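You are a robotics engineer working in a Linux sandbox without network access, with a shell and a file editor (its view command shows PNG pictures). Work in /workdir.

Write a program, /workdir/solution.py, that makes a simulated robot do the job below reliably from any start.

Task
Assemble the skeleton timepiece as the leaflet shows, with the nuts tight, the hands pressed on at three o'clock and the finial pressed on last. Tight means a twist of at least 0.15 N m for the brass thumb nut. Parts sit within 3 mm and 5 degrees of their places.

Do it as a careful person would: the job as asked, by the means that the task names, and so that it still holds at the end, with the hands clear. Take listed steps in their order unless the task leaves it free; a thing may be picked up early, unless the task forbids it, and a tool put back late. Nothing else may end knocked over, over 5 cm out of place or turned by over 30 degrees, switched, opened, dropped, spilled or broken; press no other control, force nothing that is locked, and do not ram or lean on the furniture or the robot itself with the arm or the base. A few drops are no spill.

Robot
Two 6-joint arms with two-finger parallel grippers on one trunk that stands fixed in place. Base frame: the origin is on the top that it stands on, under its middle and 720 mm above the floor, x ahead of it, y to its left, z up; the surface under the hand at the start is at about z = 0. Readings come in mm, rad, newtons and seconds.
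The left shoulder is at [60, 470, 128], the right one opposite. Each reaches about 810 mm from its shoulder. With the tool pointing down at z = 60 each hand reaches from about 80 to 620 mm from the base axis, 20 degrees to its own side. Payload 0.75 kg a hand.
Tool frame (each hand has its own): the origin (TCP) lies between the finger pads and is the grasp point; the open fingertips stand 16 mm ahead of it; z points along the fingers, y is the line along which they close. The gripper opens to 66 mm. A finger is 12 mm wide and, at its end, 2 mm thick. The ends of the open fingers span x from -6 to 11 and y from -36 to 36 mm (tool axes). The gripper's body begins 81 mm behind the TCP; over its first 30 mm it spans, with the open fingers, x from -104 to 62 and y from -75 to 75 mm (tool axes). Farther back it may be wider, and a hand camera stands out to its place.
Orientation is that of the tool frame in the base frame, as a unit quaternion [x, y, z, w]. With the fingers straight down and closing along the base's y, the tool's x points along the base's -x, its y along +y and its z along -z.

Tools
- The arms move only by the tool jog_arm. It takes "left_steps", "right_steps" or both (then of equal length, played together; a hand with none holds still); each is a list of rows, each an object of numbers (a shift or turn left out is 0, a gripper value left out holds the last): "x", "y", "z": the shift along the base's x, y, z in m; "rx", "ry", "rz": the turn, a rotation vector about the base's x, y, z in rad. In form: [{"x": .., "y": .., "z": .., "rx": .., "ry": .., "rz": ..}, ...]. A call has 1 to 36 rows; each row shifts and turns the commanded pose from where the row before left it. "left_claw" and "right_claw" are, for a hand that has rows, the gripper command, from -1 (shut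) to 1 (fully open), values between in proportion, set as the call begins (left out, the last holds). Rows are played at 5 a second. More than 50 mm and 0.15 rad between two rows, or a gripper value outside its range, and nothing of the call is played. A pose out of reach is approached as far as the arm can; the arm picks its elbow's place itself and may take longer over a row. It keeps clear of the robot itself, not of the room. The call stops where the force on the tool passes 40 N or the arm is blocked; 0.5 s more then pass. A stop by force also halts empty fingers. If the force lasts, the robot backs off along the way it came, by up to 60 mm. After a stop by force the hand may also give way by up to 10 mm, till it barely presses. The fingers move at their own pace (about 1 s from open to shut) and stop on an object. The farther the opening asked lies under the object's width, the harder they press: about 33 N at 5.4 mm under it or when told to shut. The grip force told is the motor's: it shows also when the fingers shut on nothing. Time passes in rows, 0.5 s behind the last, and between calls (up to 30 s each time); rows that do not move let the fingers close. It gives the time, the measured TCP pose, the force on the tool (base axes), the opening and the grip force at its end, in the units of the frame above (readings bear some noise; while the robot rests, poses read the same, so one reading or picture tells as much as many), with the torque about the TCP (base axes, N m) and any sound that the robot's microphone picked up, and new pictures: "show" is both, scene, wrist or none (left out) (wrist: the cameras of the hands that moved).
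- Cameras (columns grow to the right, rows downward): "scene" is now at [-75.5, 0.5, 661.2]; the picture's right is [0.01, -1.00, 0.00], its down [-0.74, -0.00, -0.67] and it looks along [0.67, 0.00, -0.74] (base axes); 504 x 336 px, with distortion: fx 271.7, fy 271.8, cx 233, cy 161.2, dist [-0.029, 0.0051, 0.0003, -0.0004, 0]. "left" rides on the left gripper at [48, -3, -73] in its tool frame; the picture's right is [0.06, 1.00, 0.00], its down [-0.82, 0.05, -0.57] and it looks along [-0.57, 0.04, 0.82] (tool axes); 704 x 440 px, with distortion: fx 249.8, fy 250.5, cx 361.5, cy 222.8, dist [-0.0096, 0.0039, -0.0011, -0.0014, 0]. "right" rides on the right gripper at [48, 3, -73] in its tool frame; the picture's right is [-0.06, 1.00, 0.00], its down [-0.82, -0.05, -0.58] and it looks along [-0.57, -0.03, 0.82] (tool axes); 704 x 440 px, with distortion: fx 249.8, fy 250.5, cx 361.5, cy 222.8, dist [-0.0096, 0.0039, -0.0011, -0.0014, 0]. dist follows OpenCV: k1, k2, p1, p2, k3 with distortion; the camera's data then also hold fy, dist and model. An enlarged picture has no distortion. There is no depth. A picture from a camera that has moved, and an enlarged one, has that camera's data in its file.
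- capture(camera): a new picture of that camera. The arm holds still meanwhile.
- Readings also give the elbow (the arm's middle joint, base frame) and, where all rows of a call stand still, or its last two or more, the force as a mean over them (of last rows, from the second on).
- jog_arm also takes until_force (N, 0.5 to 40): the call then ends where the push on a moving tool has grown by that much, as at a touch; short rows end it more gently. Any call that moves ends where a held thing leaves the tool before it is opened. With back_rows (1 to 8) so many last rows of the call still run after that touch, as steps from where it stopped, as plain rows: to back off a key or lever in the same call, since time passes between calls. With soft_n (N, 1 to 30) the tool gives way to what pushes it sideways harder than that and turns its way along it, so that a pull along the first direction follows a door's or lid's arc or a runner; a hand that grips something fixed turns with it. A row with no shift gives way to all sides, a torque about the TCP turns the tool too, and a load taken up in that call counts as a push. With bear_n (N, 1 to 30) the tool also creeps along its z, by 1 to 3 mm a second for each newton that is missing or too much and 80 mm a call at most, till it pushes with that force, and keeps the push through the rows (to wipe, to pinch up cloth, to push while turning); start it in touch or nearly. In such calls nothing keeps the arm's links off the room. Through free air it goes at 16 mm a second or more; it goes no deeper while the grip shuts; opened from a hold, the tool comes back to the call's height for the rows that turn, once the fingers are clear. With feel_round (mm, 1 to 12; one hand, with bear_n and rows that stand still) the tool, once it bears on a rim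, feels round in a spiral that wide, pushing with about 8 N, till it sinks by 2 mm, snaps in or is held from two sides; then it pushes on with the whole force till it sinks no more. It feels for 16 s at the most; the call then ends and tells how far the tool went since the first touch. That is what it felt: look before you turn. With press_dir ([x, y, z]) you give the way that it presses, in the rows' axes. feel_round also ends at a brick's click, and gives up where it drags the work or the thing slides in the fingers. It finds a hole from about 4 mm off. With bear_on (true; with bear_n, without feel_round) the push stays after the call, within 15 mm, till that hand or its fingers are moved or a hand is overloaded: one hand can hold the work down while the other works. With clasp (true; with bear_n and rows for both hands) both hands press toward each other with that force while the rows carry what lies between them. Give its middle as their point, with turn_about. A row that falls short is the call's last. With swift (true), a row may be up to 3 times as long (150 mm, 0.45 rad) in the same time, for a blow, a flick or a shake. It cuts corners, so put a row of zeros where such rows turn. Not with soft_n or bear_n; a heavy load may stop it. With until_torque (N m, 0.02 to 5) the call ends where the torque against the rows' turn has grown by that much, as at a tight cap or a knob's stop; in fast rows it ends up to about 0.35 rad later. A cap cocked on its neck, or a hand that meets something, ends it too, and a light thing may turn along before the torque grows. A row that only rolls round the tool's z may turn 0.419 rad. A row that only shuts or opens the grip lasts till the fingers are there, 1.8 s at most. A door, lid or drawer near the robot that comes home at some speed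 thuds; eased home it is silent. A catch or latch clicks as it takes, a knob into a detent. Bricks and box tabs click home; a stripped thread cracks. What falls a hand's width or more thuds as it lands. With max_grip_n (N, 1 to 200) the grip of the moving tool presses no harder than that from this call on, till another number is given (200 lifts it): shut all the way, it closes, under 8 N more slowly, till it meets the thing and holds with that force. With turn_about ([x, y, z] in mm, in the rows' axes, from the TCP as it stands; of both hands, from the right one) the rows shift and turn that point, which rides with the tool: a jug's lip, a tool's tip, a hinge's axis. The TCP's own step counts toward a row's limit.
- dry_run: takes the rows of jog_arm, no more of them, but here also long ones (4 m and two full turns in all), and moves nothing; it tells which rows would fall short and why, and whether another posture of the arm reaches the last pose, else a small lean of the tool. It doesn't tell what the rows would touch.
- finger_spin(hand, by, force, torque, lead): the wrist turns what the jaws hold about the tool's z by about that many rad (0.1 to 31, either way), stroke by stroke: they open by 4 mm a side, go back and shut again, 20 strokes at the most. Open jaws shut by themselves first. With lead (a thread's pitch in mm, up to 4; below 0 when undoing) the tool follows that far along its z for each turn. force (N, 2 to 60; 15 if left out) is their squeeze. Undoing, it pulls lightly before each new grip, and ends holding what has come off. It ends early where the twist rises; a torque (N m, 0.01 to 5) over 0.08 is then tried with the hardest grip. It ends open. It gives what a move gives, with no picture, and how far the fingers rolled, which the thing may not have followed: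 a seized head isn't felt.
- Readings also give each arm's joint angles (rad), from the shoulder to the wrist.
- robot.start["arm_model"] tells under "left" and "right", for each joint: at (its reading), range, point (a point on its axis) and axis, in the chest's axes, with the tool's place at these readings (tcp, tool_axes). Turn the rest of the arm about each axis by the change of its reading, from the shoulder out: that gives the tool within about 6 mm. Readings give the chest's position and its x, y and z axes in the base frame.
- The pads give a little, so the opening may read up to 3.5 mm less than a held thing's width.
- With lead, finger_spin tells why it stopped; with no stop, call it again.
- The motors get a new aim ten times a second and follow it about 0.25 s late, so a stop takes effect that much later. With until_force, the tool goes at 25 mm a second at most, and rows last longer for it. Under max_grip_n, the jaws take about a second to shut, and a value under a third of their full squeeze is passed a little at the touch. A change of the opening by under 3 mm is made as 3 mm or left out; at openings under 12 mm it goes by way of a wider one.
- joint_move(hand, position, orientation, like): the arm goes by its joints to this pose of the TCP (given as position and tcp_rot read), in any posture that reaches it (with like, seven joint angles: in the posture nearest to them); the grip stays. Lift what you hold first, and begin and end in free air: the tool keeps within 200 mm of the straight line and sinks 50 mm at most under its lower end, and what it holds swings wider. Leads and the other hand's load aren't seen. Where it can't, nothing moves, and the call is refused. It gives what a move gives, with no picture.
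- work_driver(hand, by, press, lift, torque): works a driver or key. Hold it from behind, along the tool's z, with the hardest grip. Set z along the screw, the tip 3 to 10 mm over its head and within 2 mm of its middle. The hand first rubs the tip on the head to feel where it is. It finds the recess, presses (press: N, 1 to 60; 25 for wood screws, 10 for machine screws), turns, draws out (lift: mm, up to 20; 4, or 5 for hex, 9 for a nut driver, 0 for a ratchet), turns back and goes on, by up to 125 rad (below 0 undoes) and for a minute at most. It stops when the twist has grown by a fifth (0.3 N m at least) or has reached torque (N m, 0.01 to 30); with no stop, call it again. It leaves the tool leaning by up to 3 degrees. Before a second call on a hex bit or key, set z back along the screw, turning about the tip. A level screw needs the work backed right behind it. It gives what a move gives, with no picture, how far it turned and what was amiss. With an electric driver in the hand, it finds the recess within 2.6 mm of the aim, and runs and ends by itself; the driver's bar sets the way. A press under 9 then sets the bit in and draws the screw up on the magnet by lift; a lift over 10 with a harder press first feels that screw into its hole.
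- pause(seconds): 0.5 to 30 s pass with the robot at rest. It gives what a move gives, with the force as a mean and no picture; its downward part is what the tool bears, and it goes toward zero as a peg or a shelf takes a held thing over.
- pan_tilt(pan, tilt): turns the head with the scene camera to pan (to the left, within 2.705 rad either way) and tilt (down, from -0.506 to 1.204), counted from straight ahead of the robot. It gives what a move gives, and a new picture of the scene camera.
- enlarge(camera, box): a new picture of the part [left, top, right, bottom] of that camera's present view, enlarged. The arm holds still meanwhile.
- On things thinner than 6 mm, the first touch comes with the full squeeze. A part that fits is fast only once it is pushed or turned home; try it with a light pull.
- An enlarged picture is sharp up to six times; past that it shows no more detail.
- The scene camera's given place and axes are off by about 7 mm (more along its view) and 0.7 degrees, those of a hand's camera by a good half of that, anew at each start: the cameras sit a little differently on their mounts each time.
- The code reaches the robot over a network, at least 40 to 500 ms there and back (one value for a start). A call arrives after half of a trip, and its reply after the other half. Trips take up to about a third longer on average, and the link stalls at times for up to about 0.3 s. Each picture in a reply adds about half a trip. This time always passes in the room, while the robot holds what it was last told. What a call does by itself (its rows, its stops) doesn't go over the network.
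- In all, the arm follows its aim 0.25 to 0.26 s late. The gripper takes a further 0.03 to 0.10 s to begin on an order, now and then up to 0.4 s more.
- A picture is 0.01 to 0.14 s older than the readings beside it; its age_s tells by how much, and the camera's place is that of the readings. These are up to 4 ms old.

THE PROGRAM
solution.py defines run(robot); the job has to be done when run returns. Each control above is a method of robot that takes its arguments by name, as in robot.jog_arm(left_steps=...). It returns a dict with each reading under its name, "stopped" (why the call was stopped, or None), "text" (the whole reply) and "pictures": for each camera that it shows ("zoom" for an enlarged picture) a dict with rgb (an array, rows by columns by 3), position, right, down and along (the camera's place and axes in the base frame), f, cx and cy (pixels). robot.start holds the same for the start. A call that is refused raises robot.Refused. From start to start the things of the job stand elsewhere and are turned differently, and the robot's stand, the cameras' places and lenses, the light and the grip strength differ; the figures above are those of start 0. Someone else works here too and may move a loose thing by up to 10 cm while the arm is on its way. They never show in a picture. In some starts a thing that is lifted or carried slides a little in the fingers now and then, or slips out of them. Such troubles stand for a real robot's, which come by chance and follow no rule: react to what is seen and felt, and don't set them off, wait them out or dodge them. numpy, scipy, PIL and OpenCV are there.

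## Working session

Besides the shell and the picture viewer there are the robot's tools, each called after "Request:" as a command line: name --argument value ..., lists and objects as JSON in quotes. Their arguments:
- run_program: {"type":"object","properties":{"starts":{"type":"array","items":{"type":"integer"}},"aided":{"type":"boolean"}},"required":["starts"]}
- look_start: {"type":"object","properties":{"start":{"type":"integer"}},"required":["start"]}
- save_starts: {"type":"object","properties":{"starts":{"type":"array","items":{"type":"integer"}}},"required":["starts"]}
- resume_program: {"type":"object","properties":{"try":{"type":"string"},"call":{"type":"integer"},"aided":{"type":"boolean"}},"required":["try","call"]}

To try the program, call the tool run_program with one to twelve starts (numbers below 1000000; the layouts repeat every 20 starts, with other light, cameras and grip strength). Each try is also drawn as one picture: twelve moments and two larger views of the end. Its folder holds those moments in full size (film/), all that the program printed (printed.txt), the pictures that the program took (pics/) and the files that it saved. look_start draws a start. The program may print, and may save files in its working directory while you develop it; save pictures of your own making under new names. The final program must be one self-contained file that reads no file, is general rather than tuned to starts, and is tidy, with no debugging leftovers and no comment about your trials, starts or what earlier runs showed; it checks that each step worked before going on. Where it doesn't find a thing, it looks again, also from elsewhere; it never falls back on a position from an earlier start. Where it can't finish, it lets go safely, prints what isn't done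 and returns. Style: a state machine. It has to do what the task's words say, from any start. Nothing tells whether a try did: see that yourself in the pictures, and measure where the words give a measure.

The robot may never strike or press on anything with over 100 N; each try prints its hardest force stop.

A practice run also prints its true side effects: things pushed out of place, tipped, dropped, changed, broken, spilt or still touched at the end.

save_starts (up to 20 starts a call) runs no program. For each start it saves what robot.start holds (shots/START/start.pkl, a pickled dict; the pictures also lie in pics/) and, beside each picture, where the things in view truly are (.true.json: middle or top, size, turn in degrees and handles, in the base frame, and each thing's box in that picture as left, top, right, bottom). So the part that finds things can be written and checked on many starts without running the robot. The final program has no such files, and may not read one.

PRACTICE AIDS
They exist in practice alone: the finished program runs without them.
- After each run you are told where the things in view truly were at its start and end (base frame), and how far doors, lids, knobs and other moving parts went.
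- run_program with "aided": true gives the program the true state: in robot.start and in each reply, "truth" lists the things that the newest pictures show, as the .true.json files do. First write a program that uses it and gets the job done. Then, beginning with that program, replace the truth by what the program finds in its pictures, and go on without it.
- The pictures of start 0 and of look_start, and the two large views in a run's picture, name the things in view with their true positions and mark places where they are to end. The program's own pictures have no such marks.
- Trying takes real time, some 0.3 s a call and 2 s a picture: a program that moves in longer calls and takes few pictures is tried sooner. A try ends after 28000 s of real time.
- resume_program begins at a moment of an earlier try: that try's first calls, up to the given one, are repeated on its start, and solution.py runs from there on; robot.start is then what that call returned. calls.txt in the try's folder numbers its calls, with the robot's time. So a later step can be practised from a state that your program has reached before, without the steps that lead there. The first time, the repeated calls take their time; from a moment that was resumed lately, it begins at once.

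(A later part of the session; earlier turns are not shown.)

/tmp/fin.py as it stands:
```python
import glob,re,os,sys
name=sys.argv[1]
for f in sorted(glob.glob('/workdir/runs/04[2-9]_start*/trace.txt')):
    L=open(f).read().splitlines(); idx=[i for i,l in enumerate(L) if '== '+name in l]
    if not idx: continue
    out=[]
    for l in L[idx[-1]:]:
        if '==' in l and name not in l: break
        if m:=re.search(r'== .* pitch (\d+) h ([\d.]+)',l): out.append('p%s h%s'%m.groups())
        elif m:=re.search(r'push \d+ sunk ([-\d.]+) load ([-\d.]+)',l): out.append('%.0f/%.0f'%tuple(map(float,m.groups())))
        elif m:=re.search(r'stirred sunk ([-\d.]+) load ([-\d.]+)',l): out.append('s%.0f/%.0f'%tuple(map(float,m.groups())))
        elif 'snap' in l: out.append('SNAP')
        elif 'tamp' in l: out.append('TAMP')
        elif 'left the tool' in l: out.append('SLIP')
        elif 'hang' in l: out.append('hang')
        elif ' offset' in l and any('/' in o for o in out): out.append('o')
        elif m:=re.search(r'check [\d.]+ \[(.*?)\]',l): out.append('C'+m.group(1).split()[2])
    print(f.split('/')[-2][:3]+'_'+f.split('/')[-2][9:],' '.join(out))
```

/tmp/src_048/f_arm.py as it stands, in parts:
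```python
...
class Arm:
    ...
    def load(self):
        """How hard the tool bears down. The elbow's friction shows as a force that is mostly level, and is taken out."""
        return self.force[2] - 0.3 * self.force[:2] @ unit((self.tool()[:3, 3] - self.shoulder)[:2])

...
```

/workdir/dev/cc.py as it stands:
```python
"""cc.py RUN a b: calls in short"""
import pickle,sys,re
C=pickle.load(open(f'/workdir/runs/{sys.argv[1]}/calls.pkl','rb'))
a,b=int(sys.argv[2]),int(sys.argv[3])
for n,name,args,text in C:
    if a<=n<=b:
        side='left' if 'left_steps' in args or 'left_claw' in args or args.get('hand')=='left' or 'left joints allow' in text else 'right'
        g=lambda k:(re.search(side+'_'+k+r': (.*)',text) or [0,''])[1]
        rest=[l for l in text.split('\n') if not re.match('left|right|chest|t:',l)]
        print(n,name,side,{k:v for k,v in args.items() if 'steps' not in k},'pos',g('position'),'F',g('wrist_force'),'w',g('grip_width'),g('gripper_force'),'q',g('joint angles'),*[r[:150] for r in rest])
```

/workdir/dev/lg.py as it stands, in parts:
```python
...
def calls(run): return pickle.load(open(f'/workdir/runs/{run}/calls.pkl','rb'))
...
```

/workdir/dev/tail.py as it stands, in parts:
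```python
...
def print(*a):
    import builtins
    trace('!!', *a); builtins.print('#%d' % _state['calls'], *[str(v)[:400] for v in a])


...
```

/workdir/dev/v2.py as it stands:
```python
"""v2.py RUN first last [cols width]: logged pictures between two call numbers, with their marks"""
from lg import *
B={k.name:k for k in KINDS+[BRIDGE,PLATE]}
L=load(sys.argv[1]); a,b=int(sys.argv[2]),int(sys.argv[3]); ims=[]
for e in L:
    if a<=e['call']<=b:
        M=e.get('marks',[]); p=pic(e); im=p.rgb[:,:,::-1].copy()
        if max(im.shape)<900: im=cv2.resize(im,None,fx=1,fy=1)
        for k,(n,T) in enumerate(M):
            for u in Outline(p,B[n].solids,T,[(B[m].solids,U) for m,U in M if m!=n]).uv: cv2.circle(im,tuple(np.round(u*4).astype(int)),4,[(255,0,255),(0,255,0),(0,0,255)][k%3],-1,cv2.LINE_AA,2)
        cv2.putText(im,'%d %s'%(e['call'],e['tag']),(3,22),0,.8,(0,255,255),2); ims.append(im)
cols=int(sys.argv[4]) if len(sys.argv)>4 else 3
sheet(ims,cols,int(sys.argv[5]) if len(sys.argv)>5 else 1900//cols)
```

Request:
run_program --starts '[140,142,143,144,146,150,154,159]'

```text
start 140: the program ran to its end; ended at 1626 s after 1273 calls; force stops 0; side effects: none; picture: runs/048_start140/film.png
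truly, at the start (base frame, mm): mainspring barrel middle [544.0, 378.0, 29.0], turned -170.0 degrees; center wheel middle [367.0, 378.0, 32.0], turned -173.0 degrees; third wheel middle [466.0, 286.0, 32.0], turned 130.0 degrees; fourth wheel middle [447.0, 178.0, 32.0], turned 26.0 degrees; escape wheel middle [366.0, 255.0, 32.0], turned -90.0 degrees; pallet anchor middle [331.0, 197.0, 32.0], turned -90.0 degrees; brass pillar middle [306.0, 335.0, 33.0], turned -90.0 degrees; brass pillar middle [221.0, 150.0, 33.0], turned 66.0 degrees; bridge bar middle [281.0, 0.0, 24.0], turned -90.0 degrees; clock face middle [404.0, -383.0, 17.0], turned -66.0 degrees; bell stem middle [379.0, -190.0, 35.0], turned -122.0 degrees; steel bell middle [481.0, -270.0, 20.0], turned -90.0 degrees; brass thumb nut middle [257.0, -182.0, 17.0], turned 125.0 degrees; brass thumb nut middle [326.0, -260.0, 17.0], turned -90.0 degrees; brass thumb nut middle [316.0, -375.0, 17.0], turned 177.0 degrees; short hour pointer middle [506.0, -158.0, 15.0], turned 28.0 degrees
truly, at the end (base frame, mm): mainspring barrel middle [396.0, 74.0, 58.0], turned 133.0 degrees; center wheel middle [395.0, 37.0, 58.0], turned 146.0 degrees; third wheel middle [396.0, 3.0, 58.0], turned 67.0 degrees; fourth wheel middle [395.0, -27.0, 58.0], turned 58.0 degrees; escape wheel middle [395.0, -54.0, 58.0], turned -123.0 degrees; pallet anchor middle [395.0, -74.0, 58.0], turned -90.0 degrees; brass pillar middle [396.0, -107.0, 58.0], turned -158.0 degrees; brass pillar middle [397.0, 117.0, 58.0], turned -146.0 degrees; bridge bar middle [396.0, 6.0, 85.0], turned -90.0 degrees; clock face middle [396.0, 36.0, 91.0], turned -92.0 degrees; bell stem middle [456.0, -50.0, 61.0], turned -112.0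 degrees; steel bell middle [456.0, -51.0, 78.0], turned -68.0 degrees; brass thumb nut middle [396.0, 117.0, 95.0], turned 112.0 degrees; brass thumb nut middle [456.0, -51.0, 94.0], turned -151.0 degrees; brass thumb nut middle [395.0, -107.0, 95.0], turned -134.0 degrees; short hour pointer middle [396.0, 32.0, 104.0], turned -90.0 degrees
#1273 calls 1273 robot time 1626.1 wall 5447 cpu 211

start 142: the program ran to its end; ended at 1877 s after 1240 calls; force stops 0; side effects: none; picture: runs/048_start142/film.png
truly, at the start (base frame, mm): mainspring barrel middle [520.0, 388.0, 32.0], turned -176.0 degrees; center wheel middle [386.0, 335.0, 32.0], turned -90.0 degrees; third wheel middle [492.0, 224.0, 32.0], turned 115.0 degrees; fourth wheel middle [411.0, 190.0, 32.0], turned -90.0 degrees; escape wheel middle [231.0, -35.0, 32.0], turned 26.0 degrees; pallet anchor middle [335.0, 205.0, 32.0], turned 50.0 degrees; brass pillar middle [298.0, 378.0, 33.0], turned 33.0 degrees; bridge bar middle [281.0, 0.0, 24.0], turned -90.0 degrees; clock face middle [382.0, -395.0, 15.0], turned -86.0 degrees; bell stem middle [511.0, -161.0, 35.0], turned -55.0 degrees; steel bell middle [481.0, -270.0, 20.0], turned -90.0 degrees; brass thumb nut middle [269.0, -177.0, 17.0], turned 93.0 degrees; brass thumb nut middle [321.0, -284.0, 17.0], turned 169.0 degrees; brass thumb nut middle [316.0, -330.0, 17.0], turned -90.0 degrees; short hour pointer middle [369.0, -195.0, 15.0], turned -143.0 degrees; long minute pointer middle [424.0, -329.0, 15.0], turned 73.0 degrees
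truly, at the end (base frame, mm): mainspring barrel middle [396.0, 75.0, 58.0], turned 124.0 degrees; center wheel middle [396.0, 38.0, 58.0], turned -124.0 degrees; third wheel middle [396.0, 4.0, 58.0], turned 63.0 degrees; fourth wheel middle [396.0, -27.0, 58.0], turned 135.0 degrees; escape wheel middle [397.0, -53.0, 58.0], turned 17.0 degrees; brass pillar middle [396.0, 117.0, 58.0], turned 147.0 degrees; brass pillar middle [396.0, -106.0, 58.0], turned 1.0 degrees; bridge bar middle [397.0, 5.0, 85.0], turned -90.0 degrees; clock face middle [397.0, 37.0, 91.0], turned -91.0 degrees; bell stem middle [456.0, -50.0, 61.0], turned -11.0 degrees; steel bell middle [457.0, -50.0, 78.0], turned 24.0 degrees; brass thumb nut middle [396.0, 118.0, 95.0], turned 53.0 degrees; brass thumb nut middle [396.0, -106.0, 95.0], turned -31.0 degrees; short hour pointer middle [396.0, 32.0, 104.0], turned -90.0 degrees; long minute pointer middle [406.0, 38.0, 114.0], turned -89.0 degrees; brass finial middle [396.0, 38.0, 126.0], turned -172.0 degrees
#394 step 9, pick: the part is not seen in the fingers
#447 step 10, pick: stopped in row 6 (right hand): the held thing left the tool; the commanded pose is now the measured one
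#1240 calls 1240 robot time 1877.0 wall 5568 cpu 184

start 143: the program ran to its end; ended at 1589 s after 1216 calls; force stops 0; side effects: none; picture: runs/048_start143/film.png
truly, at the start (base frame, mm): mainspring barrel middle [521.0, 343.0, 32.0], turned 81.0 degrees; center wheel middle [361.0, 331.0, 32.0], turned -102.0 degrees; third wheel middle [440.0, 265.0, 32.0], turned -180.0 degrees; fourth wheel middle [468.0, 183.0, 32.0], turned 139.0 degrees; escape wheel middle [234.0, 163.0, 32.0], turned -163.0 degrees; pallet anchor middle [346.0, 191.0, 32.0], turned 37.0 degrees; brass pillar middle [306.0, 335.0, 33.0], turned -90.0 degrees; brass pillar middle [211.0, 112.0, 33.0], turned 12.0 degrees; bridge bar middle [281.0, 0.0, 24.0], turned -90.0 degrees; clock face middle [412.0, -378.0, 18.0], turned 155.0 degrees; bell stem middle [448.0, -209.0, 35.0], turned 77.0 degrees; steel bell middle [481.0, -270.0, 20.0], turned -90.0 degrees; brass thumb nut middle [326.0, -190.0, 17.0], turned -90.0 degrees; brass thumb nut middle [326.0, -260.0, 17.0], turned -90.0 degrees; brass thumb nut middle [316.0, -330.0, 17.0], turned -90.0 degrees; short hour pointer middle [366.0, -209.0, 15.0], turned 63.0 degrees
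truly, at the end (base frame, mm): mainspring barrel middle [396.0, 75.0, 58.0], turned 32.0 degrees; center wheel middle [396.0, 39.0, 58.0], turned -115.0 degrees; third wheel middle [396.0, 4.0, 58.0], turned -67.0 degrees; fourth wheel middle [396.0, -26.0, 58.0], turned 140.0 degrees; escape wheel middle [396.0, -52.0, 58.0], turned -168.0 degrees; pallet anchor middle [395.0, -73.0, 58.0], turned -89.0 degrees; brass pillar middle [396.0, 119.0, 58.0], turned 11.0 degrees; bridge bar middle [395.0, 6.0, 85.0], turned -90.0 degrees; clock face middle [396.0, 39.0, 91.0], turned -91.0 degrees; bell stem middle [456.0, -49.0, 61.0], turned 85.0 degrees; steel bell middle [455.0, -50.0, 78.0], turned -68.0 degrees; brass thumb nut middle [396.0, 119.0, 95.0], turned -139.0 degrees; brass thumb nut middle [456.0, -49.0, 94.0], turned -122.0 degrees; brass thumb nut middle [396.0, -105.0, 95.0], turned -45.0 degrees; short hour pointer middle [396.0, 33.0, 104.0], turned -91.0 degrees; long minute pointer middle [406.0, 39.0, 114.0], turned -90.0 degrees
#649 step 13, pick: it is not where it was
#1216 calls 1216 robot time 1588.7 wall 4774 cpu 220

start 144: the program ran to its end; ended at 1817 s after 1315 calls; force stops 0; side effects: none; picture: runs/048_start144/film.png
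truly, at the start (base frame, mm): mainspring barrel middle [540.0, 312.0, 30.0], turned -147.0 degrees; center wheel middle [386.0, 285.0, 32.0], turned -90.0 degrees; third wheel middle [476.0, 200.0, 32.0], turned -90.0 degrees; fourth wheel middle [430.0, 121.0, 32.0], turned 92.0 degrees; escape wheel middle [223.0, 48.0, 32.0], turned 79.0 degrees; pallet anchor middle [331.0, 147.0, 32.0], turned -90.0 degrees; brass pillar middle [254.0, 373.0, 8.0], turned 1.0 degrees; brass pillar middle [261.0, 114.0, 33.0], turned -135.0 degrees; bridge bar middle [281.0, -50.0, 24.0], turned -90.0 degrees; clock face middle [372.0, -453.0, 12.0], turned 161.0 degrees; bell stem middle [511.0, -222.0, 35.0], turned -58.0 degrees; steel bell middle [487.0, -352.0, 20.0], turned 45.0 degrees; brass thumb nut middle [307.0, -217.0, 17.0], turned 57.0 degrees; brass thumb nut middle [334.0, -340.0, 17.0], turned 130.0 degrees; brass thumb nut middle [316.0, -380.0, 17.0], turned -90.0 degrees; short hour pointer middle [419.0, -212.0, 15.0], turned -134.0 degrees
truly, at the end (base frame, mm): mainspring barrel middle [397.0, 24.0, 58.0], turned 146.0 degrees; center wheel middle [396.0, -12.0, 58.0], turned -119.0 degrees; third wheel middle [397.0, -46.0, 58.0], turned 115.0 degrees; fourth wheel middle [397.0, -77.0, 58.0], turned 125.0 degrees; escape wheel middle [397.0, -103.0, 58.0], turned 75.0 degrees; brass pillar middle [396.0, 68.0, 58.0], turned 11.0 degrees; bridge bar middle [396.0, -45.0, 85.0], turned -90.0 degrees; clock face middle [396.0, -13.0, 91.0], turned -89.0 degrees; bell stem middle [456.0, -100.0, 61.0], turned -104.0 degrees; steel bell middle [457.0, -100.0, 78.0], turned 90.0 degrees; brass thumb nut middle [456.0, -100.0, 94.0], turned -28.0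 degrees; brass thumb nut middle [396.0, 68.0, 95.0], turned -21.0 degrees; short hour pointer middle [396.0, -18.0, 104.0], turned -89.0 degrees; long minute pointer middle [406.0, -12.0, 114.0], turned -91.0 degrees; brass finial middle [396.0, -12.0, 126.0], turned -146.0 degrees; timepiece leaflet middle [640.0, -335.0, 133.0], turned -90.0 degrees
#1315 calls 1315 robot time 1816.5 wall 5417 cpu 273

start 146: the program ran to its end; ended at 1933 s after 1390 calls; force stops 3, the hardest at 40 N; side effects: none; picture: runs/048_start146/film.png
truly, at the start (base frame, mm): mainspring barrel middle [530.0, 326.0, 32.0], turned 106.0 degrees; center wheel middle [371.0, 242.0, 32.0], turned -146.0 degrees; third wheel middle [476.0, 250.0, 32.0], turned -90.0 degrees; fourth wheel middle [487.0, 189.0, 32.0], turned 16.0 degrees; pallet anchor middle [358.0, 170.0, 32.0], turned 93.0 degrees; brass pillar middle [306.0, 335.0, 33.0], turned -90.0 degrees; brass pillar middle [296.0, 265.0, 33.0], turned -90.0 degrees; bridge bar middle [281.0, 0.0, 24.0], turned -90.0 degrees; clock face middle [415.0, -375.0, 18.0], turned 98.0 degrees; bell stem middle [465.0, -164.0, 35.0], turned 21.0 degrees; steel bell middle [481.0, -270.0, 20.0], turned -90.0 degrees; brass thumb nut middle [319.0, -144.0, 17.0], turned 10.0 degrees; brass thumb nut middle [326.0, -260.0, 17.0], turned -90.0 degrees; brass thumb nut middle [316.0, -330.0, 17.0], turned -90.0 degrees; short hour pointer middle [502.0, -166.0, 15.0], turned -78.0 degrees; brass finial middle [480.0, -322.0, 17.0], turned 89.0 degrees
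truly, at the end (base frame, mm): mainspring barrel middle [394.0, 73.0, 58.0], turned -9.0 degrees; center wheel middle [394.0, 36.0, 58.0], turned -157.0 degrees; third wheel middle [395.0, 2.0, 58.0], turned -158.0 degrees; fourth wheel middle [394.0, -29.0, 58.0], turned 40.0 degrees; escape wheel middle [395.0, -56.0, 58.0], turned 57.0 degrees; pallet anchor middle [395.0, -76.0, 58.0], turned -89.0 degrees; brass pillar middle [395.0, 116.0, 58.0], turned 11.0 degrees; brass pillar middle [395.0, -108.0, 58.0], turned -65.0 degrees; bridge bar middle [394.0, 5.0, 85.0], turned -90.0 degrees; clock face middle [395.0, 35.0, 91.0], turned -91.0 degrees; bell stem middle [455.0, -51.0, 61.0], turned 24.0 degrees; steel bell middle [455.0, -52.0, 78.0], turned -63.0 degrees; brass thumb nut middle [394.0, 116.0, 95.0], turned -39.0 degrees; brass thumb nut middle [395.0, -108.0, 95.0], turned -35.0 degrees; short hour pointer middle [394.0, 30.0, 104.0], turned -91.0 degrees; long minute pointer middle [404.0, 36.0, 114.0], turned -91.0 degrees
#1390 not done: the minute hand may be loose or point aside
#1390 calls 1390 robot time 1933.1 wall 6001 cpu 292

start 150: the program ran to its end; ended at 2055 s after 1467 calls; force stops 0; side effects: none; picture: runs/048_start150/film.png
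truly, at the start (base frame, mm): mainspring barrel middle [476.0, 335.0, 32.0], turned -90.0 degrees; center wheel middle [387.0, 374.0, 32.0], turned 152.0 degrees; third wheel middle [476.0, 250.0, 32.0], turned -90.0 degrees; fourth wheel middle [411.0, 190.0, 32.0], turned -90.0 degrees; escape wheel middle [261.0, 161.0, 32.0], turned -134.0 degrees; pallet anchor middle [358.0, 196.0, 32.0], turned 101.0 degrees; brass pillar middle [255.0, 381.0, 33.0], turned 57.0 degrees; bridge bar middle [281.0, 0.0, 24.0], turned -90.0 degrees; clock face middle [389.0, -251.0, 18.0], turned -36.0 degrees; bell stem middle [501.0, -214.0, 35.0], turned 59.0 degrees; steel bell middle [393.0, -386.0, 20.0], turned -82.0 degrees; brass thumb nut middle [241.0, -157.0, 17.0], turned 127.0 degrees; brass thumb nut middle [326.0, -260.0, 17.0], turned -90.0 degrees; brass thumb nut middle [334.0, -418.0, 7.0], turned -111.0 degrees; short hour pointer middle [416.0, -179.0, 15.0], turned 160.0 degrees; timepiece back plate middle [418.0, 0.0, 68.0], turned -90.0 degrees
truly, at the end (base frame, mm): mainspring barrel middle [397.0, 73.0, 58.0], turned -156.0 degrees; center wheel middle [396.0, 37.0, 58.0], turned 103.0 degrees; third wheel middle [397.0, 2.0, 58.0], turned -157.0 degrees; fourth wheel middle [397.0, -28.0, 58.0], turned 118.0 degrees; escape wheel middle [397.0, -55.0, 58.0], turned -128.0 degrees; brass pillar middle [396.0, 117.0, 58.0], turned 155.0 degrees; bridge bar middle [397.0, 4.0, 85.0], turned -90.0 degrees; clock face middle [397.0, 36.0, 91.0], turned -91.0 degrees; bell stem middle [457.0, -51.0, 61.0], turned 112.0 degrees; steel bell middle [456.0, -51.0, 78.0], turned -80.0 degrees; brass thumb nut middle [396.0, 117.0, 95.0], turned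 -106.0 degrees; brass thumb nut middle [397.0, -107.0, 95.0], turned -44.0 degrees; brass thumb nut middle [456.0, -51.0, 94.0], turned -159.0 degrees; short hour pointer middle [396.0, 31.0, 104.0], turned -90.0 degrees; long minute pointer middle [406.0, 37.0, 114.0], turned -90.0 degrees; brass finial middle [396.0, 37.0, 126.0], turned 4.0 degrees
#475 step 9, regrip: it is not where it was
#484 step 9, check: the part is not seen on its post
#994 step 14, insert: the part has slid too far in the fingers
#1467 calls 1467 robot time 2054.6 wall 6267 cpu 297

start 154: the program ran to its end; ended at 1567 s after 1252 calls; force stops 0; side effects: none; picture: runs/048_start154/film.png
truly, at the start (base frame, mm): mainspring barrel middle [472.0, 367.0, 32.0], turned 52.0 degrees; center wheel middle [351.0, 399.0, 22.0], turned 143.0 degrees; third wheel middle [476.0, 250.0, 32.0], turned -90.0 degrees; fourth wheel middle [450.0, 177.0, 32.0], turned -163.0 degrees; escape wheel middle [347.0, 277.0, 32.0], turned 5.0 degrees; pallet anchor middle [331.0, 197.0, 32.0], turned -90.0 degrees; brass pillar middle [212.0, 186.0, 33.0], turned -18.0 degrees; bridge bar middle [281.0, 0.0, 24.0], turned -90.0 degrees; clock face middle [377.0, -370.0, 19.0], turned 119.0 degrees; bell stem middle [437.0, -168.0, 35.0], turned -29.0 degrees; brass thumb nut middle [234.0, -131.0, 17.0], turned -116.0 degrees; brass thumb nut middle [297.0, -158.0, 17.0], turned 100.0 degrees; brass thumb nut middle [316.0, -330.0, 17.0], turned -90.0 degrees; short hour pointer middle [406.0, -195.0, 15.0], turned -90.0 degrees; clock job board middle [366.0, 0.0, 12.0], turned -90.0 degrees; timepiece back plate middle [418.0, 0.0, 68.0], turned -90.0 degrees
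truly, at the end (base frame, mm): mainspring barrel middle [397.0, 74.0, 58.0], turned -13.0 degrees; center wheel middle [396.0, 37.0, 58.0], turned 101.0 degrees; third wheel middle [397.0, 3.0, 58.0], turned -157.0 degrees; fourth wheel middle [396.0, -26.0, 58.0], turned -138.0 degrees; escape wheel middle [397.0, -54.0, 58.0], turned -35.0 degrees; pallet anchor middle [397.0, -74.0, 58.0], turned -92.0 degrees; brass pillar middle [396.0, -106.0, 58.0], turned -155.0 degrees; brass pillar middle [397.0, 117.0, 58.0], turned 114.0 degrees; bridge bar middle [396.0, 6.0, 85.0], turned -90.0 degrees; clock face middle [397.0, 38.0, 91.0], turned -91.0 degrees; bell stem middle [456.0, -50.0, 61.0], turned -23.0 degrees; steel bell middle [456.0, -50.0, 78.0], turned 173.0 degrees; brass thumb nut middle [396.0, 118.0, 95.0], turned -152.0 degrees; brass thumb nut middle [396.0, -106.0, 95.0], turned -36.0 degrees; short hour pointer middle [396.0, 32.0, 104.0], turned -90.0 degrees; long minute pointer middle [406.0, 38.0, 114.0], turned -90.0 degrees
#1252 calls 1252 robot time 1566.8 wall 4873 cpu 196

start 159: the program ran to its end; ended at 1771 s after 1359 calls; force stops 0; side effects: none; picture: runs/048_start159/film.png
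truly, at the start (base frame, mm): mainspring barrel middle [519.0, 387.0, 32.0], turned -136.0 degrees; center wheel middle [386.0, 335.0, 32.0], turned -90.0 degrees; third wheel middle [448.0, 258.0, 32.0], turned 150.0 degrees; fourth wheel middle [411.0, 190.0, 32.0], turned -90.0 degrees; escape wheel middle [236.0, 143.0, 32.0], turned 153.0 degrees; pallet anchor middle [488.0, 168.0, 32.0], turned 7.0 degrees; brass pillar middle [322.0, 415.0, 8.0], turned -2.0 degrees; brass pillar middle [365.0, 276.0, 33.0], turned 149.0 degrees; bridge bar middle [281.0, 0.0, 24.0], turned -90.0 degrees; clock face middle [444.0, -405.0, 12.0], turned 35.0 degrees; bell stem middle [481.0, -163.0, 35.0], turned 105.0 degrees; steel bell middle [493.0, -250.0, 20.0], turned 43.0 degrees; brass thumb nut middle [219.0, -177.0, 17.0], turned -142.0 degrees; brass thumb nut middle [326.0, -260.0, 17.0], turned -90.0 degrees; brass thumb nut middle [330.0, -377.0, 17.0], turned 13.0 degrees; short hour pointer middle [347.0, -200.0, 15.0], turned -149.0 degrees
truly, at the end (base frame, mm): mainspring barrel middle [396.0, 74.0, 58.0], turned 145.0 degrees; center wheel middle [396.0, 37.0, 58.0], turned -123.0 degrees; third wheel middle [396.0, 3.0, 58.0], turned -169.0 degrees; fourth wheel middle [395.0, -27.0, 58.0], turned 134.0 degrees; escape wheel middle [395.0, -53.0, 58.0], turned 161.0 degrees; pallet anchor middle [396.0, -74.0, 58.0], turned -90.0 degrees; brass pillar middle [395.0, -107.0, 58.0], turned -23.0 degrees; brass pillar middle [395.0, 118.0, 58.0], turned -98.0 degrees; bridge bar middle [395.0, 5.0, 85.0], turned -90.0 degrees; clock face middle [395.0, 37.0, 91.0], turned -91.0 degrees; bell stem middle [455.0, -51.0, 61.0], turned 112.0 degrees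; steel bell middle [456.0, -52.0, 78.0], turned 88.0 degrees; brass thumb nut middle [396.0, 117.0, 95.0], turned -156.0 degrees; brass thumb nut middle [395.0, -107.0, 95.0], turned -81.0 degrees; brass thumb nut middle [455.0, -51.0, 94.0], turned 23.0 degrees; short hour pointer middle [396.0, 32.0, 104.0], turned -91.0 degrees
#234 step 3, pick: stopped in row 6 (left hand): the held thing left the tool; the commanded pose is now the measured one
#742 step 13, pick: it is not where it was
#1359 calls 1359 robot time 1770.9 wall 5500 cpu 208
```

```bash
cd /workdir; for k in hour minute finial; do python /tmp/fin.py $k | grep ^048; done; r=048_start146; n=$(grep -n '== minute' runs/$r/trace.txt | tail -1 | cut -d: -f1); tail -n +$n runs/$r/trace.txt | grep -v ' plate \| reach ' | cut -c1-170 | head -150
```

```text
048_140 p0 h9.00 C6.1 C2.1 hang hang hang hang hang SNAP 0/-0 C0.1
048_142 p20 h9.00 C8.5 C1.9 1/-4 1/0 1/4 SNAP 3/4 C-0.6
048_143 C10.1 C1.6 0/-3 1/2 SNAP 2/3 C-2.2 C-0.3
048_144 p10 h9.00 C7.1 C1.8 1/-3 1/2 SNAP 2/3 C-0.6
048_146 p0 h9.00 C12.6 C6.4 SNAP 1/12 C-0.5
048_150 p0 h9.00 C3. C1.9 -0/3 o C1.9 o C3.8 -0/6 -0/9 SNAP 1/9 C0.
048_154 p20 h9.00 C10.3 C2.7 -0/6 SNAP 1/10 C-0.4
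048_159 p20 h9.00 C4.6 C1.1 0/2 0/0 SNAP 3/4 C-0.6
048_140 p0 h6.33 C2.6 -2/-0 1/2 1/10 SNAP 2/9 C-0.3
048_142 C1.4 0/-1 0/0 1/4 1/8 1/9 SNAP 4/11 C0.
048_143 p0 h6.33 C0.7 1/6 SNAP 2/8 C-1.5
048_144 C0.4 1/0 1/-0 SNAP 2/2 C-2.
048_146 C2.4 3/-3 3/0 4/2 o C-1.6 6/6 C-2.2 TAMP 0/8 0/8 1/10 1/14 1/15 1/17 1/21 C-1.3 o o C-1.4 -0/-1 0/-1 0/4 o C-1.6 5/6 o C-1.3 5/9 o C-1.3 5/12 o C-1.2 5/14 o C-1.2 5/17 o C-1.3 C-2.5 TAMP 0/7 0/12 0/13 0/15 0/19 1/19 1/20 1/24 1/24 1/26 C-1.3 o o C-1.9 -0/-2 -0/1 -0/3 0/6 9/6 C-2.7
048_150 p0 h6.33 C10. C4.1 1/6 SNAP 2/9 C-0.6
048_154 p0 h6.33 C9.6 C6. 3/6 SNAP 4/8 C-2.
048_159 C9.1 C4.2 SNAP 2/7 C-0.
048_140 p20 h8.00 0/-0 0/1 SNAP 2/3 C0.9
048_142 p20 h8.00 0/-2 1/3 1/2 1/4 SNAP 2/7 C1.1
048_143 p20 h8.00 hang hang 0/3 SNAP 1/7 C1.1
048_144 p20 h8.00 -0/1 1/2 1/5 SNAP 5/7 C0.9
048_146 p20 h8.00 0/-1 1/0 4/6 s4/5 4/9 C2.4 C1.6 TAMP SNAP 3/9 C-0.8
048_150 p20 h8.00 -0/2 -0/2 -0/6 -0/8 s-0/6 0/10 SNAP s1/11 1/11 C0.5
048_154 p20 h8.00 -0/-2 -0/1 -0/4 1/5 2/10 s2/9 SNAP 5/13 C0.2
048_159 p20 h8.00 -0/-5 0/-0 2/3 4/7 s4/8 6/10 C2.7 C3.3 TAMP SNAP 2/4 C-0.
#1087 == minute hand right final cost 47.38 pitch -20 h 7.09 from [511.6 -401.8 5. ] 0 to [393.6 36.9 109. ] 0
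#1091 find 0.88 [510.6 -400.6 -2.8] [-1. 1.1 -2.8] 0.19
#1093 find 0.83 [510.6 -400.9 -1. ] [-0. -0.2 1.8] 0.20
#1100 shut 10.80 12.40 [1.6 -1.4 -0.7] [-4. -2.6 1.4]
#1102 held 0.74 pad [0.7 -0.1 1.4] turn [-0.7 -3.3 0.9] opening 10.80
#1105 held 0.74 pad [0.1 -0. -0.6] turn [-0.1 -0.5 -0.3] opening 10.80
#1105 offset [4.5 -1.2 23.2] tilt [-0.3 0.3 -0.2] [9.6 19.7 3.2]
#1107 held 0.73 pad [-0.4 -0. 1.3] turn [-0. -0.4 0. ] opening 10.80
#1107 offset [-0.9 1. 6.1] tilt [0.2 0.5 -0.1] [9.6 16.8 2.4]
#1109 offset [-1. -1.7 6.4] tilt [-0.6 0.4 0.2] [-5.6 -9.7 -4.2]
#1111 offset [-0.1 -0.6 7.9] tilt [-0.4 0.3 0. ] [-5.6 -11.5 -3.7]
#1113 offset [1.3 2.3 -2.3] tilt [-1. -0.3 -0.2] [3.2 7.4 9.9]
#1113 stir
#1115 offset [4.1 6.5 -11.7] tilt [-0.6 -0.9 -0.6] [0.2 -1.2 -1.5]
#1115 blocked; bias [0. 0. 0.]
#1117 offset [2.4 6. 6.1] tilt [0.6 -1.8 0.1] [3.9 8.5 -1.3]
#1119 offset [-0.7 -0.7 1.7] tilt [-0.7 -0.1 -1.3] [2.3 3. -0.2]
#1121 offset [-0.2 -0.1 4.9] tilt [-0.5 -0.2 -1.1] [0.4 1.2 -2.9]
#1123 offset [-0.9 -0. -9.6] tilt [-1.8 0.4 -1.3] [-8.1 -11. -2.3]
#1125 offset [-0.4 0.6 -14.9] tilt [-0.2 0.1 -0.3] [6.8 16.2 2.1]
#1126 check 0.85 [-0.4 0.6 2.4] [-0.1 -0.1 -0.5] []
#1127 push 0 sunk 2.99 load -2.95 [6. 9.4 0.4] []
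#1128 push 1 sunk 3.24 load 0.48 [12. 19.3 7.3] []
#1129 push 2 sunk 3.58 load 2.39 [8.8 12.2 6.9] []
#1130 held 0.87 pad [0.5 -0.1 -0.1] turn [-0.5 1.6 -0.4] opening 10.80
#1130 offset [-1.5 0.4 -18.7] tilt [1.9 1.2 -1. ] [8.8 12.2 6.9]
#1131 check 0.86 [-1. -0. -1.6] [0.9 0.6 -0.6] []
#1132 push 3 sunk 6.50 load 5.58 [10.7 14.2 10.9] []
#1136 check 0.86 [-0.3 0. -2.2] [0.3 0.4 -1.1] []
#1140 find 0.67 [393.4 37.3 106.9] [1.7 1.1 1.4] 0.06
#1142 find 0.63 [393. 36.8 108. ] [-0.4 -0.5 1.1] 0.08
#1149 tamp 20.00 [0.6 -0.2 11.1] []
#1150 push 0 sunk 0.38 load 8.37 [1.4 2.4 9.2] []
#1151 push 1 sunk 0.50 load 8.44 [5.5 9. 11.6] []
#1152 push 2 sunk 0.51 load 10.24 [3.1 4.6 11.9] []
#1153 push 3 sunk 0.52 load 14.11 [3.4 6.5 16.3] []
#1154 push 4 sunk 0.80 load 14.99 [-3.7 -3.5 13.5] []
#1155 push 5 sunk 0.84 load 16.77 [6.2 10. 20.3] []
#1156 push 6 sunk 1.01 load 20.71 [6.7 11.5 24.7] []
#1157 !! stopped jog_arm stopped in row 4 (right hand): the force on the tool passed its limit at 40 N (the readings are from after the stop); the commanded pose is now t
#1164 check 0.87 [1.7 0.2 -1.3] [0.2 0.3 -0.7] []
#1168 find 0.83 [391.6 35.9 105.9] [-3.1 -0.4 -1.7] 0.13
#1170 find 0.85 [392. 35.6 107. ] [0.4 -0.3 1.1] 0.16
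#1177 shut 11.00 12.40 [1.1 -0.1 1.5] [3.6 6.2 5.9]
#1178 held 0.88 pad [-0. -0. -0.6] turn [-0.6 -0.8 -0.4] opening 11.00
#1178 offset [-0.1 -0.3 -18.5] tilt [-0.9 0.4 -0.5] [3.6 6.2 5.9]
#1180 offset [-0.1 -0.2 -18.4] tilt [-0.4 0.3 -0.6] [9.4 18.5 1.7]
#1181 check 0.89 [-0.1 -0.3 -1.4] [-0.5 0.2 -0.6] []
#1182 push 0 sunk -0.15 load -0.98 [10.9 17.1 5.1] []
#1183 push 1 sunk 0.00 load -1.14 [8.6 8.5 2.4] []
#1184 push 2 sunk 0.14 load 3.86 [16.7 20.7 11.8] []
#1185 offset [-0.6 0. -18.6] tilt [0.9 1.4 -1. ] [16.7 20.7 11.8]
#1186 check 0.89 [-0.4 -0.1 -1.6] [-0. 0.2 -0.8] []
#1187 push 3 sunk 4.70 load 5.75 [6.1 3.8 7.7] []
#1188 held 0.75 pad [4. -0.1 0.6] turn [-0.8 1.2 -0.2] opening 11.00
#1188 offset [-0.7 0.1 -22.6] tilt [0.2 1.1 -1. ] [6.1 3.8 7.7]
#1189 check 0.88 [-0.4 -0.1 -1.3] [-0.1 0.5 -0.9] []
#1190 push 4 sunk 4.82 load 9.47 [12.6 16.6 15.7] []
#1191 held 0.85 pad [0.7 0.1 -0.5] turn [-1. 3.1 -0.3] opening 11.00
#1191 offset [-0.1 0.1 -21.8] tilt [0.2 -1.9 -1.1] [12.6 16.6 15.7]
#1192 check 0.88 [-0.4 -0.1 -1.3] [-0.1 0.5 -0.9] []
#1193 push 5 sunk 4.93 load 11.65 [13.6 17.2 18.2] []
#1194 offset [-0. 0. -21.7] tilt [0.1 -2.7 -1.1] [13.6 17.2 18.2]
#1195 check 0.88 [-0.4 -0.1 -1.2] [-0. 0.6 -0.9] []
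#1196 push 6 sunk 4.96 load 13.95 [4.6 1.6 15.1] []
#1197 offset [-0. 0. -21.7] tilt [0. -2.8 -1.1] [4.6 1.6 15.1]
#1198 check 0.88 [-0.4 -0.1 -1.2] [0. 0.5 -0.9] []
#1199 push 7 sunk 4.98 load 16.63 [6.4 2.5 18.3] []
#1200 offset [-0. 0.1 -21.9] tilt [-0.1 -3.2 -1.1] [6.4 2.5 18.3]
#1201 check 0.89 [-0.5 0. -1.3] [0. 0.6 -0.9] []
#1202 !! stopped jog_arm stopped in row 5 (right hand): the force on the tool passed its limit at 40 N (the readings are from after the stop); the commanded pose is now t
#1206 check 0.87 [-0.4 -0.2 -2.5] [-0.2 0.2 -0.9] []
#1211 find 0.69 [392.6 36.4 107. ] [1.9 1.6 1.7] 0.25
#1213 find 0.65 [392. 35.6 107.8] [-0.6 -0.9 0.9] 0.25
#1221 tamp 20.00 [-0.3 -0.9 11.1] []
#1222 push 0 sunk 0.19 load 6.62 [-7.8 -12.1 2.3] []
#1223 push 1 sunk 0.29 load 11.92 [1.7 3.2 13. ] []
#1224 push 2 sunk 0.39 load 12.60 [-4.7 -7.3 10. ] []
#1225 push 3 sunk 0.40 load 14.71 [1.3 1.1 15.2] []
#1226 push 4 sunk 0.49 load 18.64 [3.1 4.6 20.3] []
#1227 push 5 sunk 0.51 load 18.52 [6.5 12. 22.6] []
#1228 push 6 sunk 0.61 load 19.99 [0.5 2.1 20.6] []
#1229 push 7 sunk 0.60 load 23.65 [3.9 6. 25.8] []
#1230 push 8 sunk 0.70 load 24.04 [-5.8 -7.9 21.1] []
#1231 push 9 sunk 0.69 load 25.92 [-4.5 -5.1 23.9] []
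#1232 !! stopped jog_arm stopped in row 4 (right hand): the force on the tool passed its limit at 40 N (the readings are from after the stop); the commanded pose is now t
#1239 check 0.87 [1.8 0.2 -1.3] [0.3 0.3 -0.6] []
#1243 find 0.83 [390.8 34.8 105.5] [-3. -0.4 -2. ] 0.11
#1245 find 0.83 [390.9 34.7 106.8] [0.1 -0.1 1.3] 0.25
#1255 shut 10.80 12.40 [2.6 -0.1 -1.2] [3.7 5.6 0.7]
#1256 held 0.88 pad [-1.2 -0.1 0.9] turn [-0.3 -0.7 -0.2] opening 10.80
#1256 offset [-0.2 -0.1 -19.1] tilt [-0.5 0.3 -0.7] [3.7 5.6 0.7]
#1258 offset [-0.3 -0.2 -19.2] tilt [-0.7 0.4 -0.4] [8.7 17. 1.3]
#1259 check 0.89 [-0.2 -0.3 -1.9] [-0.7 0.2 -0.5] []
#1260 push 0 sunk -0.34 load -1.63 [4.4 4.4 0.2] []
#1261 push 1 sunk -0.20 load 1.40 [0.2 -4.5 0.3] []
#1262 push 2 sunk -0.04 load 3.46 [13.5 19.6 10.6] []
#1263 push 3 sunk 0.38 load 5.66 [4.8 2.2 7. ] []
#1264 push 4 sunk 9.33 load 6.10 [7. 7.8 9.2] []
#1268 check 0.84 [-0.3 0.1 -2.7] [0.2 0.4 -1. ] []
#1269 == finial right final cost 9.98 pitch 20 h 8.00 from [476.5 -324.1 16.5] 0 to [393.6 36.9 119. ] 0
#1272 find 0.89 [475.5 -325.2 9. ] [-1. -1.1 -1. ] 0.46
#1274 find 0.85 [475.1 -325.2 9.7] [-0.4 -0. 0.7] 0.44
#1280 shut 11.60 13.00 [-1. -0.3 -1.2] [3.6 0.8 -0.3]
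#1285 held 0.81 pad [-0.1 -0.2 0.6] turn [-0. 1.8 0. ] opening 11.60
#1285 offset [7.7 -0.1 22.1] tilt [-0.8 1.3 -0.2] [5.8 9.2 1.1]
#1287 offset [0.3 1.1 7.2] tilt [0.5 -0.5 -0.4] [10.8 16.3 2.1]
#1289 offset [-4.2 2.1 5.6] tilt [1.1 -0.2 1.4] [0.7 2.2 -1.4]
#1291 offset [-2.6 2.4 -0.3] tilt [-0. 0.4 1.4] [-8. -11.4 2.1]
#1291 blocked; bias [0.1 0.2 -0.3]
#1293 offset [-4.1 2.2 8.6] tilt [0.4 -0.4 1.4] [5.1 8.6 -0.8]
#1295 offset [-0.2 -0. 5.2] tilt [0.1 -0.2 -0.5] [-7.4 -12. -3.3]
#1297 offset [0. -0.2 -5. ] tilt [-0.6 1. -0.5] [-0.5 0.5 2.3]
#1299 offset [0. 0.1 -5. ] tilt [-0.3 -0.2 0. ] [9.4 16.3 3.3]
#1300 push 0 sunk 0.44 load -1.23 [7.4 14. 3.5] []
#1301 push 1 sunk 0.93 load 0.47 [9.8 17.6 6.5] []
#1302 push 2 sunk 3.68 load 6.07 [4.1 7. 8.5] []
#1303 stirred sunk 3.77 load 4.89 [0.8 2.3 5.6] []
#1304 push 3 sunk 4.17 load 9.47 [1.5 4.3 10.8] []
#1308 check 0.84 [-0.5 0.1 2.4] [-0.1 0.1 -0. ] []
#1311 check 0.84 [-0. 0.1 1.6] [0.2 0.3 0. ] []
#1315 find 0.84 [391.4 35.3 119. ] [-0.6 0.7 -1. ] 0.10
#1317 find 0.82 [391.1 34.9 120. ] [-0.3 -0.4 1.1] 0.03
#1322 tamp 20.00 [0.7 1. 15.4] []
#1323 sound ['heard: snap'] {'heard': 'snap'}
#1323 push 0 sunk 3.12 load 9.32 [-1.5 -2.3 8.5] []
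#1329 check 0.84 [0.9 -0.4 -0.8] [0.2 0. -0. ] []
#1330 == righting left 2.17 pitch 10
#1334 check 0.82 [-0.7 -0.5 1. ] [-0.1 -0. 8.5] []
#1338 find 0.88 [391.7 34.1 83.7] [-0.1 0.3 -2.4] 0.18
#1340 find 0.86 [391.5 34. 83.6] [-0.2 -0.1 -0.1] 0.14
#1344 shut 51.00 56 [0.1 0. -0.3] [-2.7 3.1 2.2]
#1345 held 0.86 pad [1.6 0.1 -0.1] turn [0.2 -0. -0. ] opening 51.00
#1345 offset [0.9 -1.9 -39. ] tilt [-0.1 0.4 7.7] [-2.7 3.1 2.2]
#1347 offset [0.1 -2.3 -38.7] tilt [-0.4 0.7 2.3] [-10.9 8.8 -3.3]
#1349 offset [0.2 -2.1 -38.6] tilt [-0.6 0.9 2.3] [-10.3 9.3 -3.6]
#1351 offset [0.2 -2.2 -38.6] tilt [-0.8 0.7 2.3] [-12.2 9.3 -3.1]
#1353 offset [0.1 -2.2 -38.5] tilt [-1.1 0.7 2.4] [-11.4 10.7 -3.4]
#1357 == righting left 2.17 pitch 10
#1360 check 0.82 [-1.4 -0.9 1. ] [-0.1 0. -5.5] []
#1364 find 0.88 [391.2 33.5 83.8] [-0.4 -0.1 -2.5] 0.18
#1366 find 0.90 [390.8 33.3 83.8] [-0.4 -0.2 0. ] 0.15
#1375 shut 51.40 56 [-0.9 0.1 0.5] [-1.4 0.6 0.1]
#1376 held 0.86 pad [3. -0.1 -0.2] turn [0.2 -0.1 -0. ] opening 51.40
#1376 offset [0.3 -1.8 -38.9] tilt [-0.1 0.2 -3.5] [-1.4 0.6 0.1]
#1378 offset [0.7 -2. -38.6] tilt [-0.3 0.7 -0.5] [11.3 -12.5 0.3]
#1382 == righting left 2.17 pitch 10
#1385 check 0.84 [-0.8 -0.7 1.1] [-0.1 0.1 -1.5] []
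#1390 !! not done: the minute hand may be loose or point aside
#1390 !! calls 1390 robot time 1933.10 wall 6001 cpu 292
```

```bash
cd /workdir/dev; python cc.py 048_start146 1123 1137 | cut -c1-200; python - <<'E'
import pickle
C=pickle.load(open('/workdir/runs/048_start146/calls.pkl','rb'))
for c in C:
    if c[0] in (1132,1157): print(c[3][:900]); print()
E
python v2.py 048_start146 1123 1170 4 480; grep -h -A12 '== righting' ../runs/048_start1[45][0349]/trace.txt | grep 'check\|offset' | awk '{print $1,$2,$(NF-5),$(NF-4),$(NF-3),$(NF-2),$(NF-1)}' | head -0; for r in ../runs/048_*; do echo $(basename $r) $(sed -n '/== righting/,$p' $r/trace.txt | grep 'check\|offset' | sed -E 's/.*check [0-9.]+ \[[^]]*\] \[([^]]*)\].*/C \1/; s/.*tilt \[([^]]*)\].*/o \1/' | awk '{print $1 $4}'); done
```

```text
1124 jog_arm right {} pos [387.2, 40.9, 131.7] F [6.8, 16.2, 2.1] w 10.8 20.7 q [1.086, 0.712, 0.0, 0.866, -0.274, 1.241, -2.436]
1127 jog_arm right {} pos [386.4, 39.9, 128.6] F [6.0, 9.4, 0.4] w 10.8 21.3 q [1.077, 0.702, 0.0, 0.894, -0.244, 1.218, -2.436]
1128 jog_arm right {} pos [386.5, 39.8, 128.4] F [12.0, 19.3, 7.3] w 10.8 21.6 q [1.072, 0.698, 0.0, 0.899, -0.229, 1.211, -2.438]
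1129 jog_arm right {} pos [386.0, 39.5, 128.1] F [8.8, 12.2, 6.9] w 10.8 21.0 q [1.065, 0.696, 0.0, 0.899, -0.209, 1.211, -2.438]
1132 jog_arm right {} pos [384.0, 38.7, 125.2] F [10.7, 14.2, 10.9] w 10.8 20.9 q [1.065, 0.7, 0.0, 0.899, -0.201, 1.222, -2.438]
1133 jog_arm right {} pos [384.0, 38.3, 125.4] F [-3.1, -3.7, -9.9] w 10.8 21.4 q [1.065, 0.698, 0.0, 0.901, -0.201, 1.222, -2.44]
1134 jog_arm right {'max_grip_n': 200, 'right_claw': -0.38181818181818183} pos [385.3, 38.1, 128.2] F [-1.3, -1.8, -3.6] w 20.8 0.1 q [1.065, 0.698, 0.0, 0.894, -0.206, 1.225, -2.44]
1135 jog_arm right {} pos [384.4, 37.8, 151.7] F [-8.2, -14.9, -4.7] w 20.8 0.0 q [1.065, 0.7, 0.0, 0.812, -0.197, 1.307, -2.457]
1137 jog_arm right {} pos [385.4, 39.0, 164.8] F [-9.0, -15.4, -4.9] w 20.8 0.1 q [1.065, 0.716, 0.0, 0.738, -0.195, 1.363, -2.47]
t: 1574.0
left_position: [275.6, 397.5, 270.6]
left_tcp_rot: [0.171, 0.985, -0.025, 0.019]
left_wrist_force: [-0.6, 0.5, -1.2]
left_torque: [-0.02, 0.02, 0.07]
left_grip_width: 20.8
left_gripper_force: 0.1
left_joint angles: [0.284, -0.452, 0.0, 1.869, 0.045, 1.682, -0.054]
left_elbow: [-15.0, 492.0, 424.1]
right_position: [384.0, 38.7, 125.2]
right_tcp_rot: [0.963, 0.196, 0.177, -0.061]
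right_wrist_force: [10.7, 14.2, 10.9]
right_torque: [0.08, -0.13, -0.05]
right_grip_width: 10.8
right_gripper_force: 20.9
right_joint angles: [1.065, 0.7, 0.0, 0.899, -0.201, 1.222, -2.438]
right_elbow: [175.9, -260.9, 319.1]
right joints allow a turn about the tool's z of: [5.411, -0.524]
chest position: [0.2, 0.1, 128.1]
chest axes: [[1.0, 0.0, 0.0001], [0.0, 1.0, 0.0], [-0.0001, 0.0, 1.0]]

t: 1612.8
left_position: [275.6, 397.6, 270.7]
left_tcp_rot: [0.171, 0.985, -0.026, 0.019]
left_wrist_force: [-0.2, -0.5, 0.6]
left_torque: [0.02, 0.01, 0.01]
left_grip_width: 20.8
left_gripper_force: 0.1
left_joint angles: [0.284, -0.454, 0.0, 1.869, 0.045, 1.682, -0.056]
left_elbow: [-15.0, 492.0, 424.1]
right_position: [392.8, 43.3, 138.2]
right_tcp_rot: [-0.567, 0.804, 0.084, 0.155]
right_wrist_force: [2.5, 4.0, 4.0]
right_torque: [-0.13, 0.17, 0.05]
right_grip_width: 5.8
right_gripper_force: 0.6
right_joint angles: [0.981, 0.723, 0.0, 0.81, 0.047, 1.257, -0.255]
right_elbow: [194.9, -268.0, 314.1]
right joints allow a turn about the tool's z of: [3.316, -2.793]
chest position: [0.2, 0.1, 128.1]
chest axes: [[1.0, 0.0, 0.0001], [0.0, 1.0, 0.0], [-0.0001, 0.0, 1.0]]
stops so far: 1, the hardest at 40 N
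stopped in row 4 (right hand): the force on the tool passed its limit at 40 N (the 

048_start140 C8.5 o9.2 o2.5 o2.6 o2.6 o2.3 C-5.5 o-4.4 o-0.8 C-1.5
048_start142 C7.5 o7.1 o2.2 o2.2 o2.1 o2.2 C-5.5 o-4.5 o-0.6 C-1.
048_start143 C7.5 o8. o2.6 o2.7 o2.7 o2.5 C-5.5 o-3.4 o-0.7 C-1.
048_start144 C-8.5 o-8.4 o-2.9 o-2.6 o-2.6 o-2.8 C5.5 o2.6 o0.6 C0.5
048_start146 C8.5 o7.7 o2.3 o2.3 o2.3 o2.4 C-5.5 o-3.5 o-0.5 C-1.5
048_start150 C7. o6.8 o2.5 o2.8 o2.6 o2.8 C-5.5 o-3. o-1. C-1.
048_start154 C7.5 o7.8 o2.4 o2.1 o2.3 o2.2 C-5.5 o-5.2 o-1.2 C-1.
048_start159 C8.5 o8.5 o2.8 o2.5 o2.7 o2.4 C-5.5 o-5.1 o-0.5 C-1.
```

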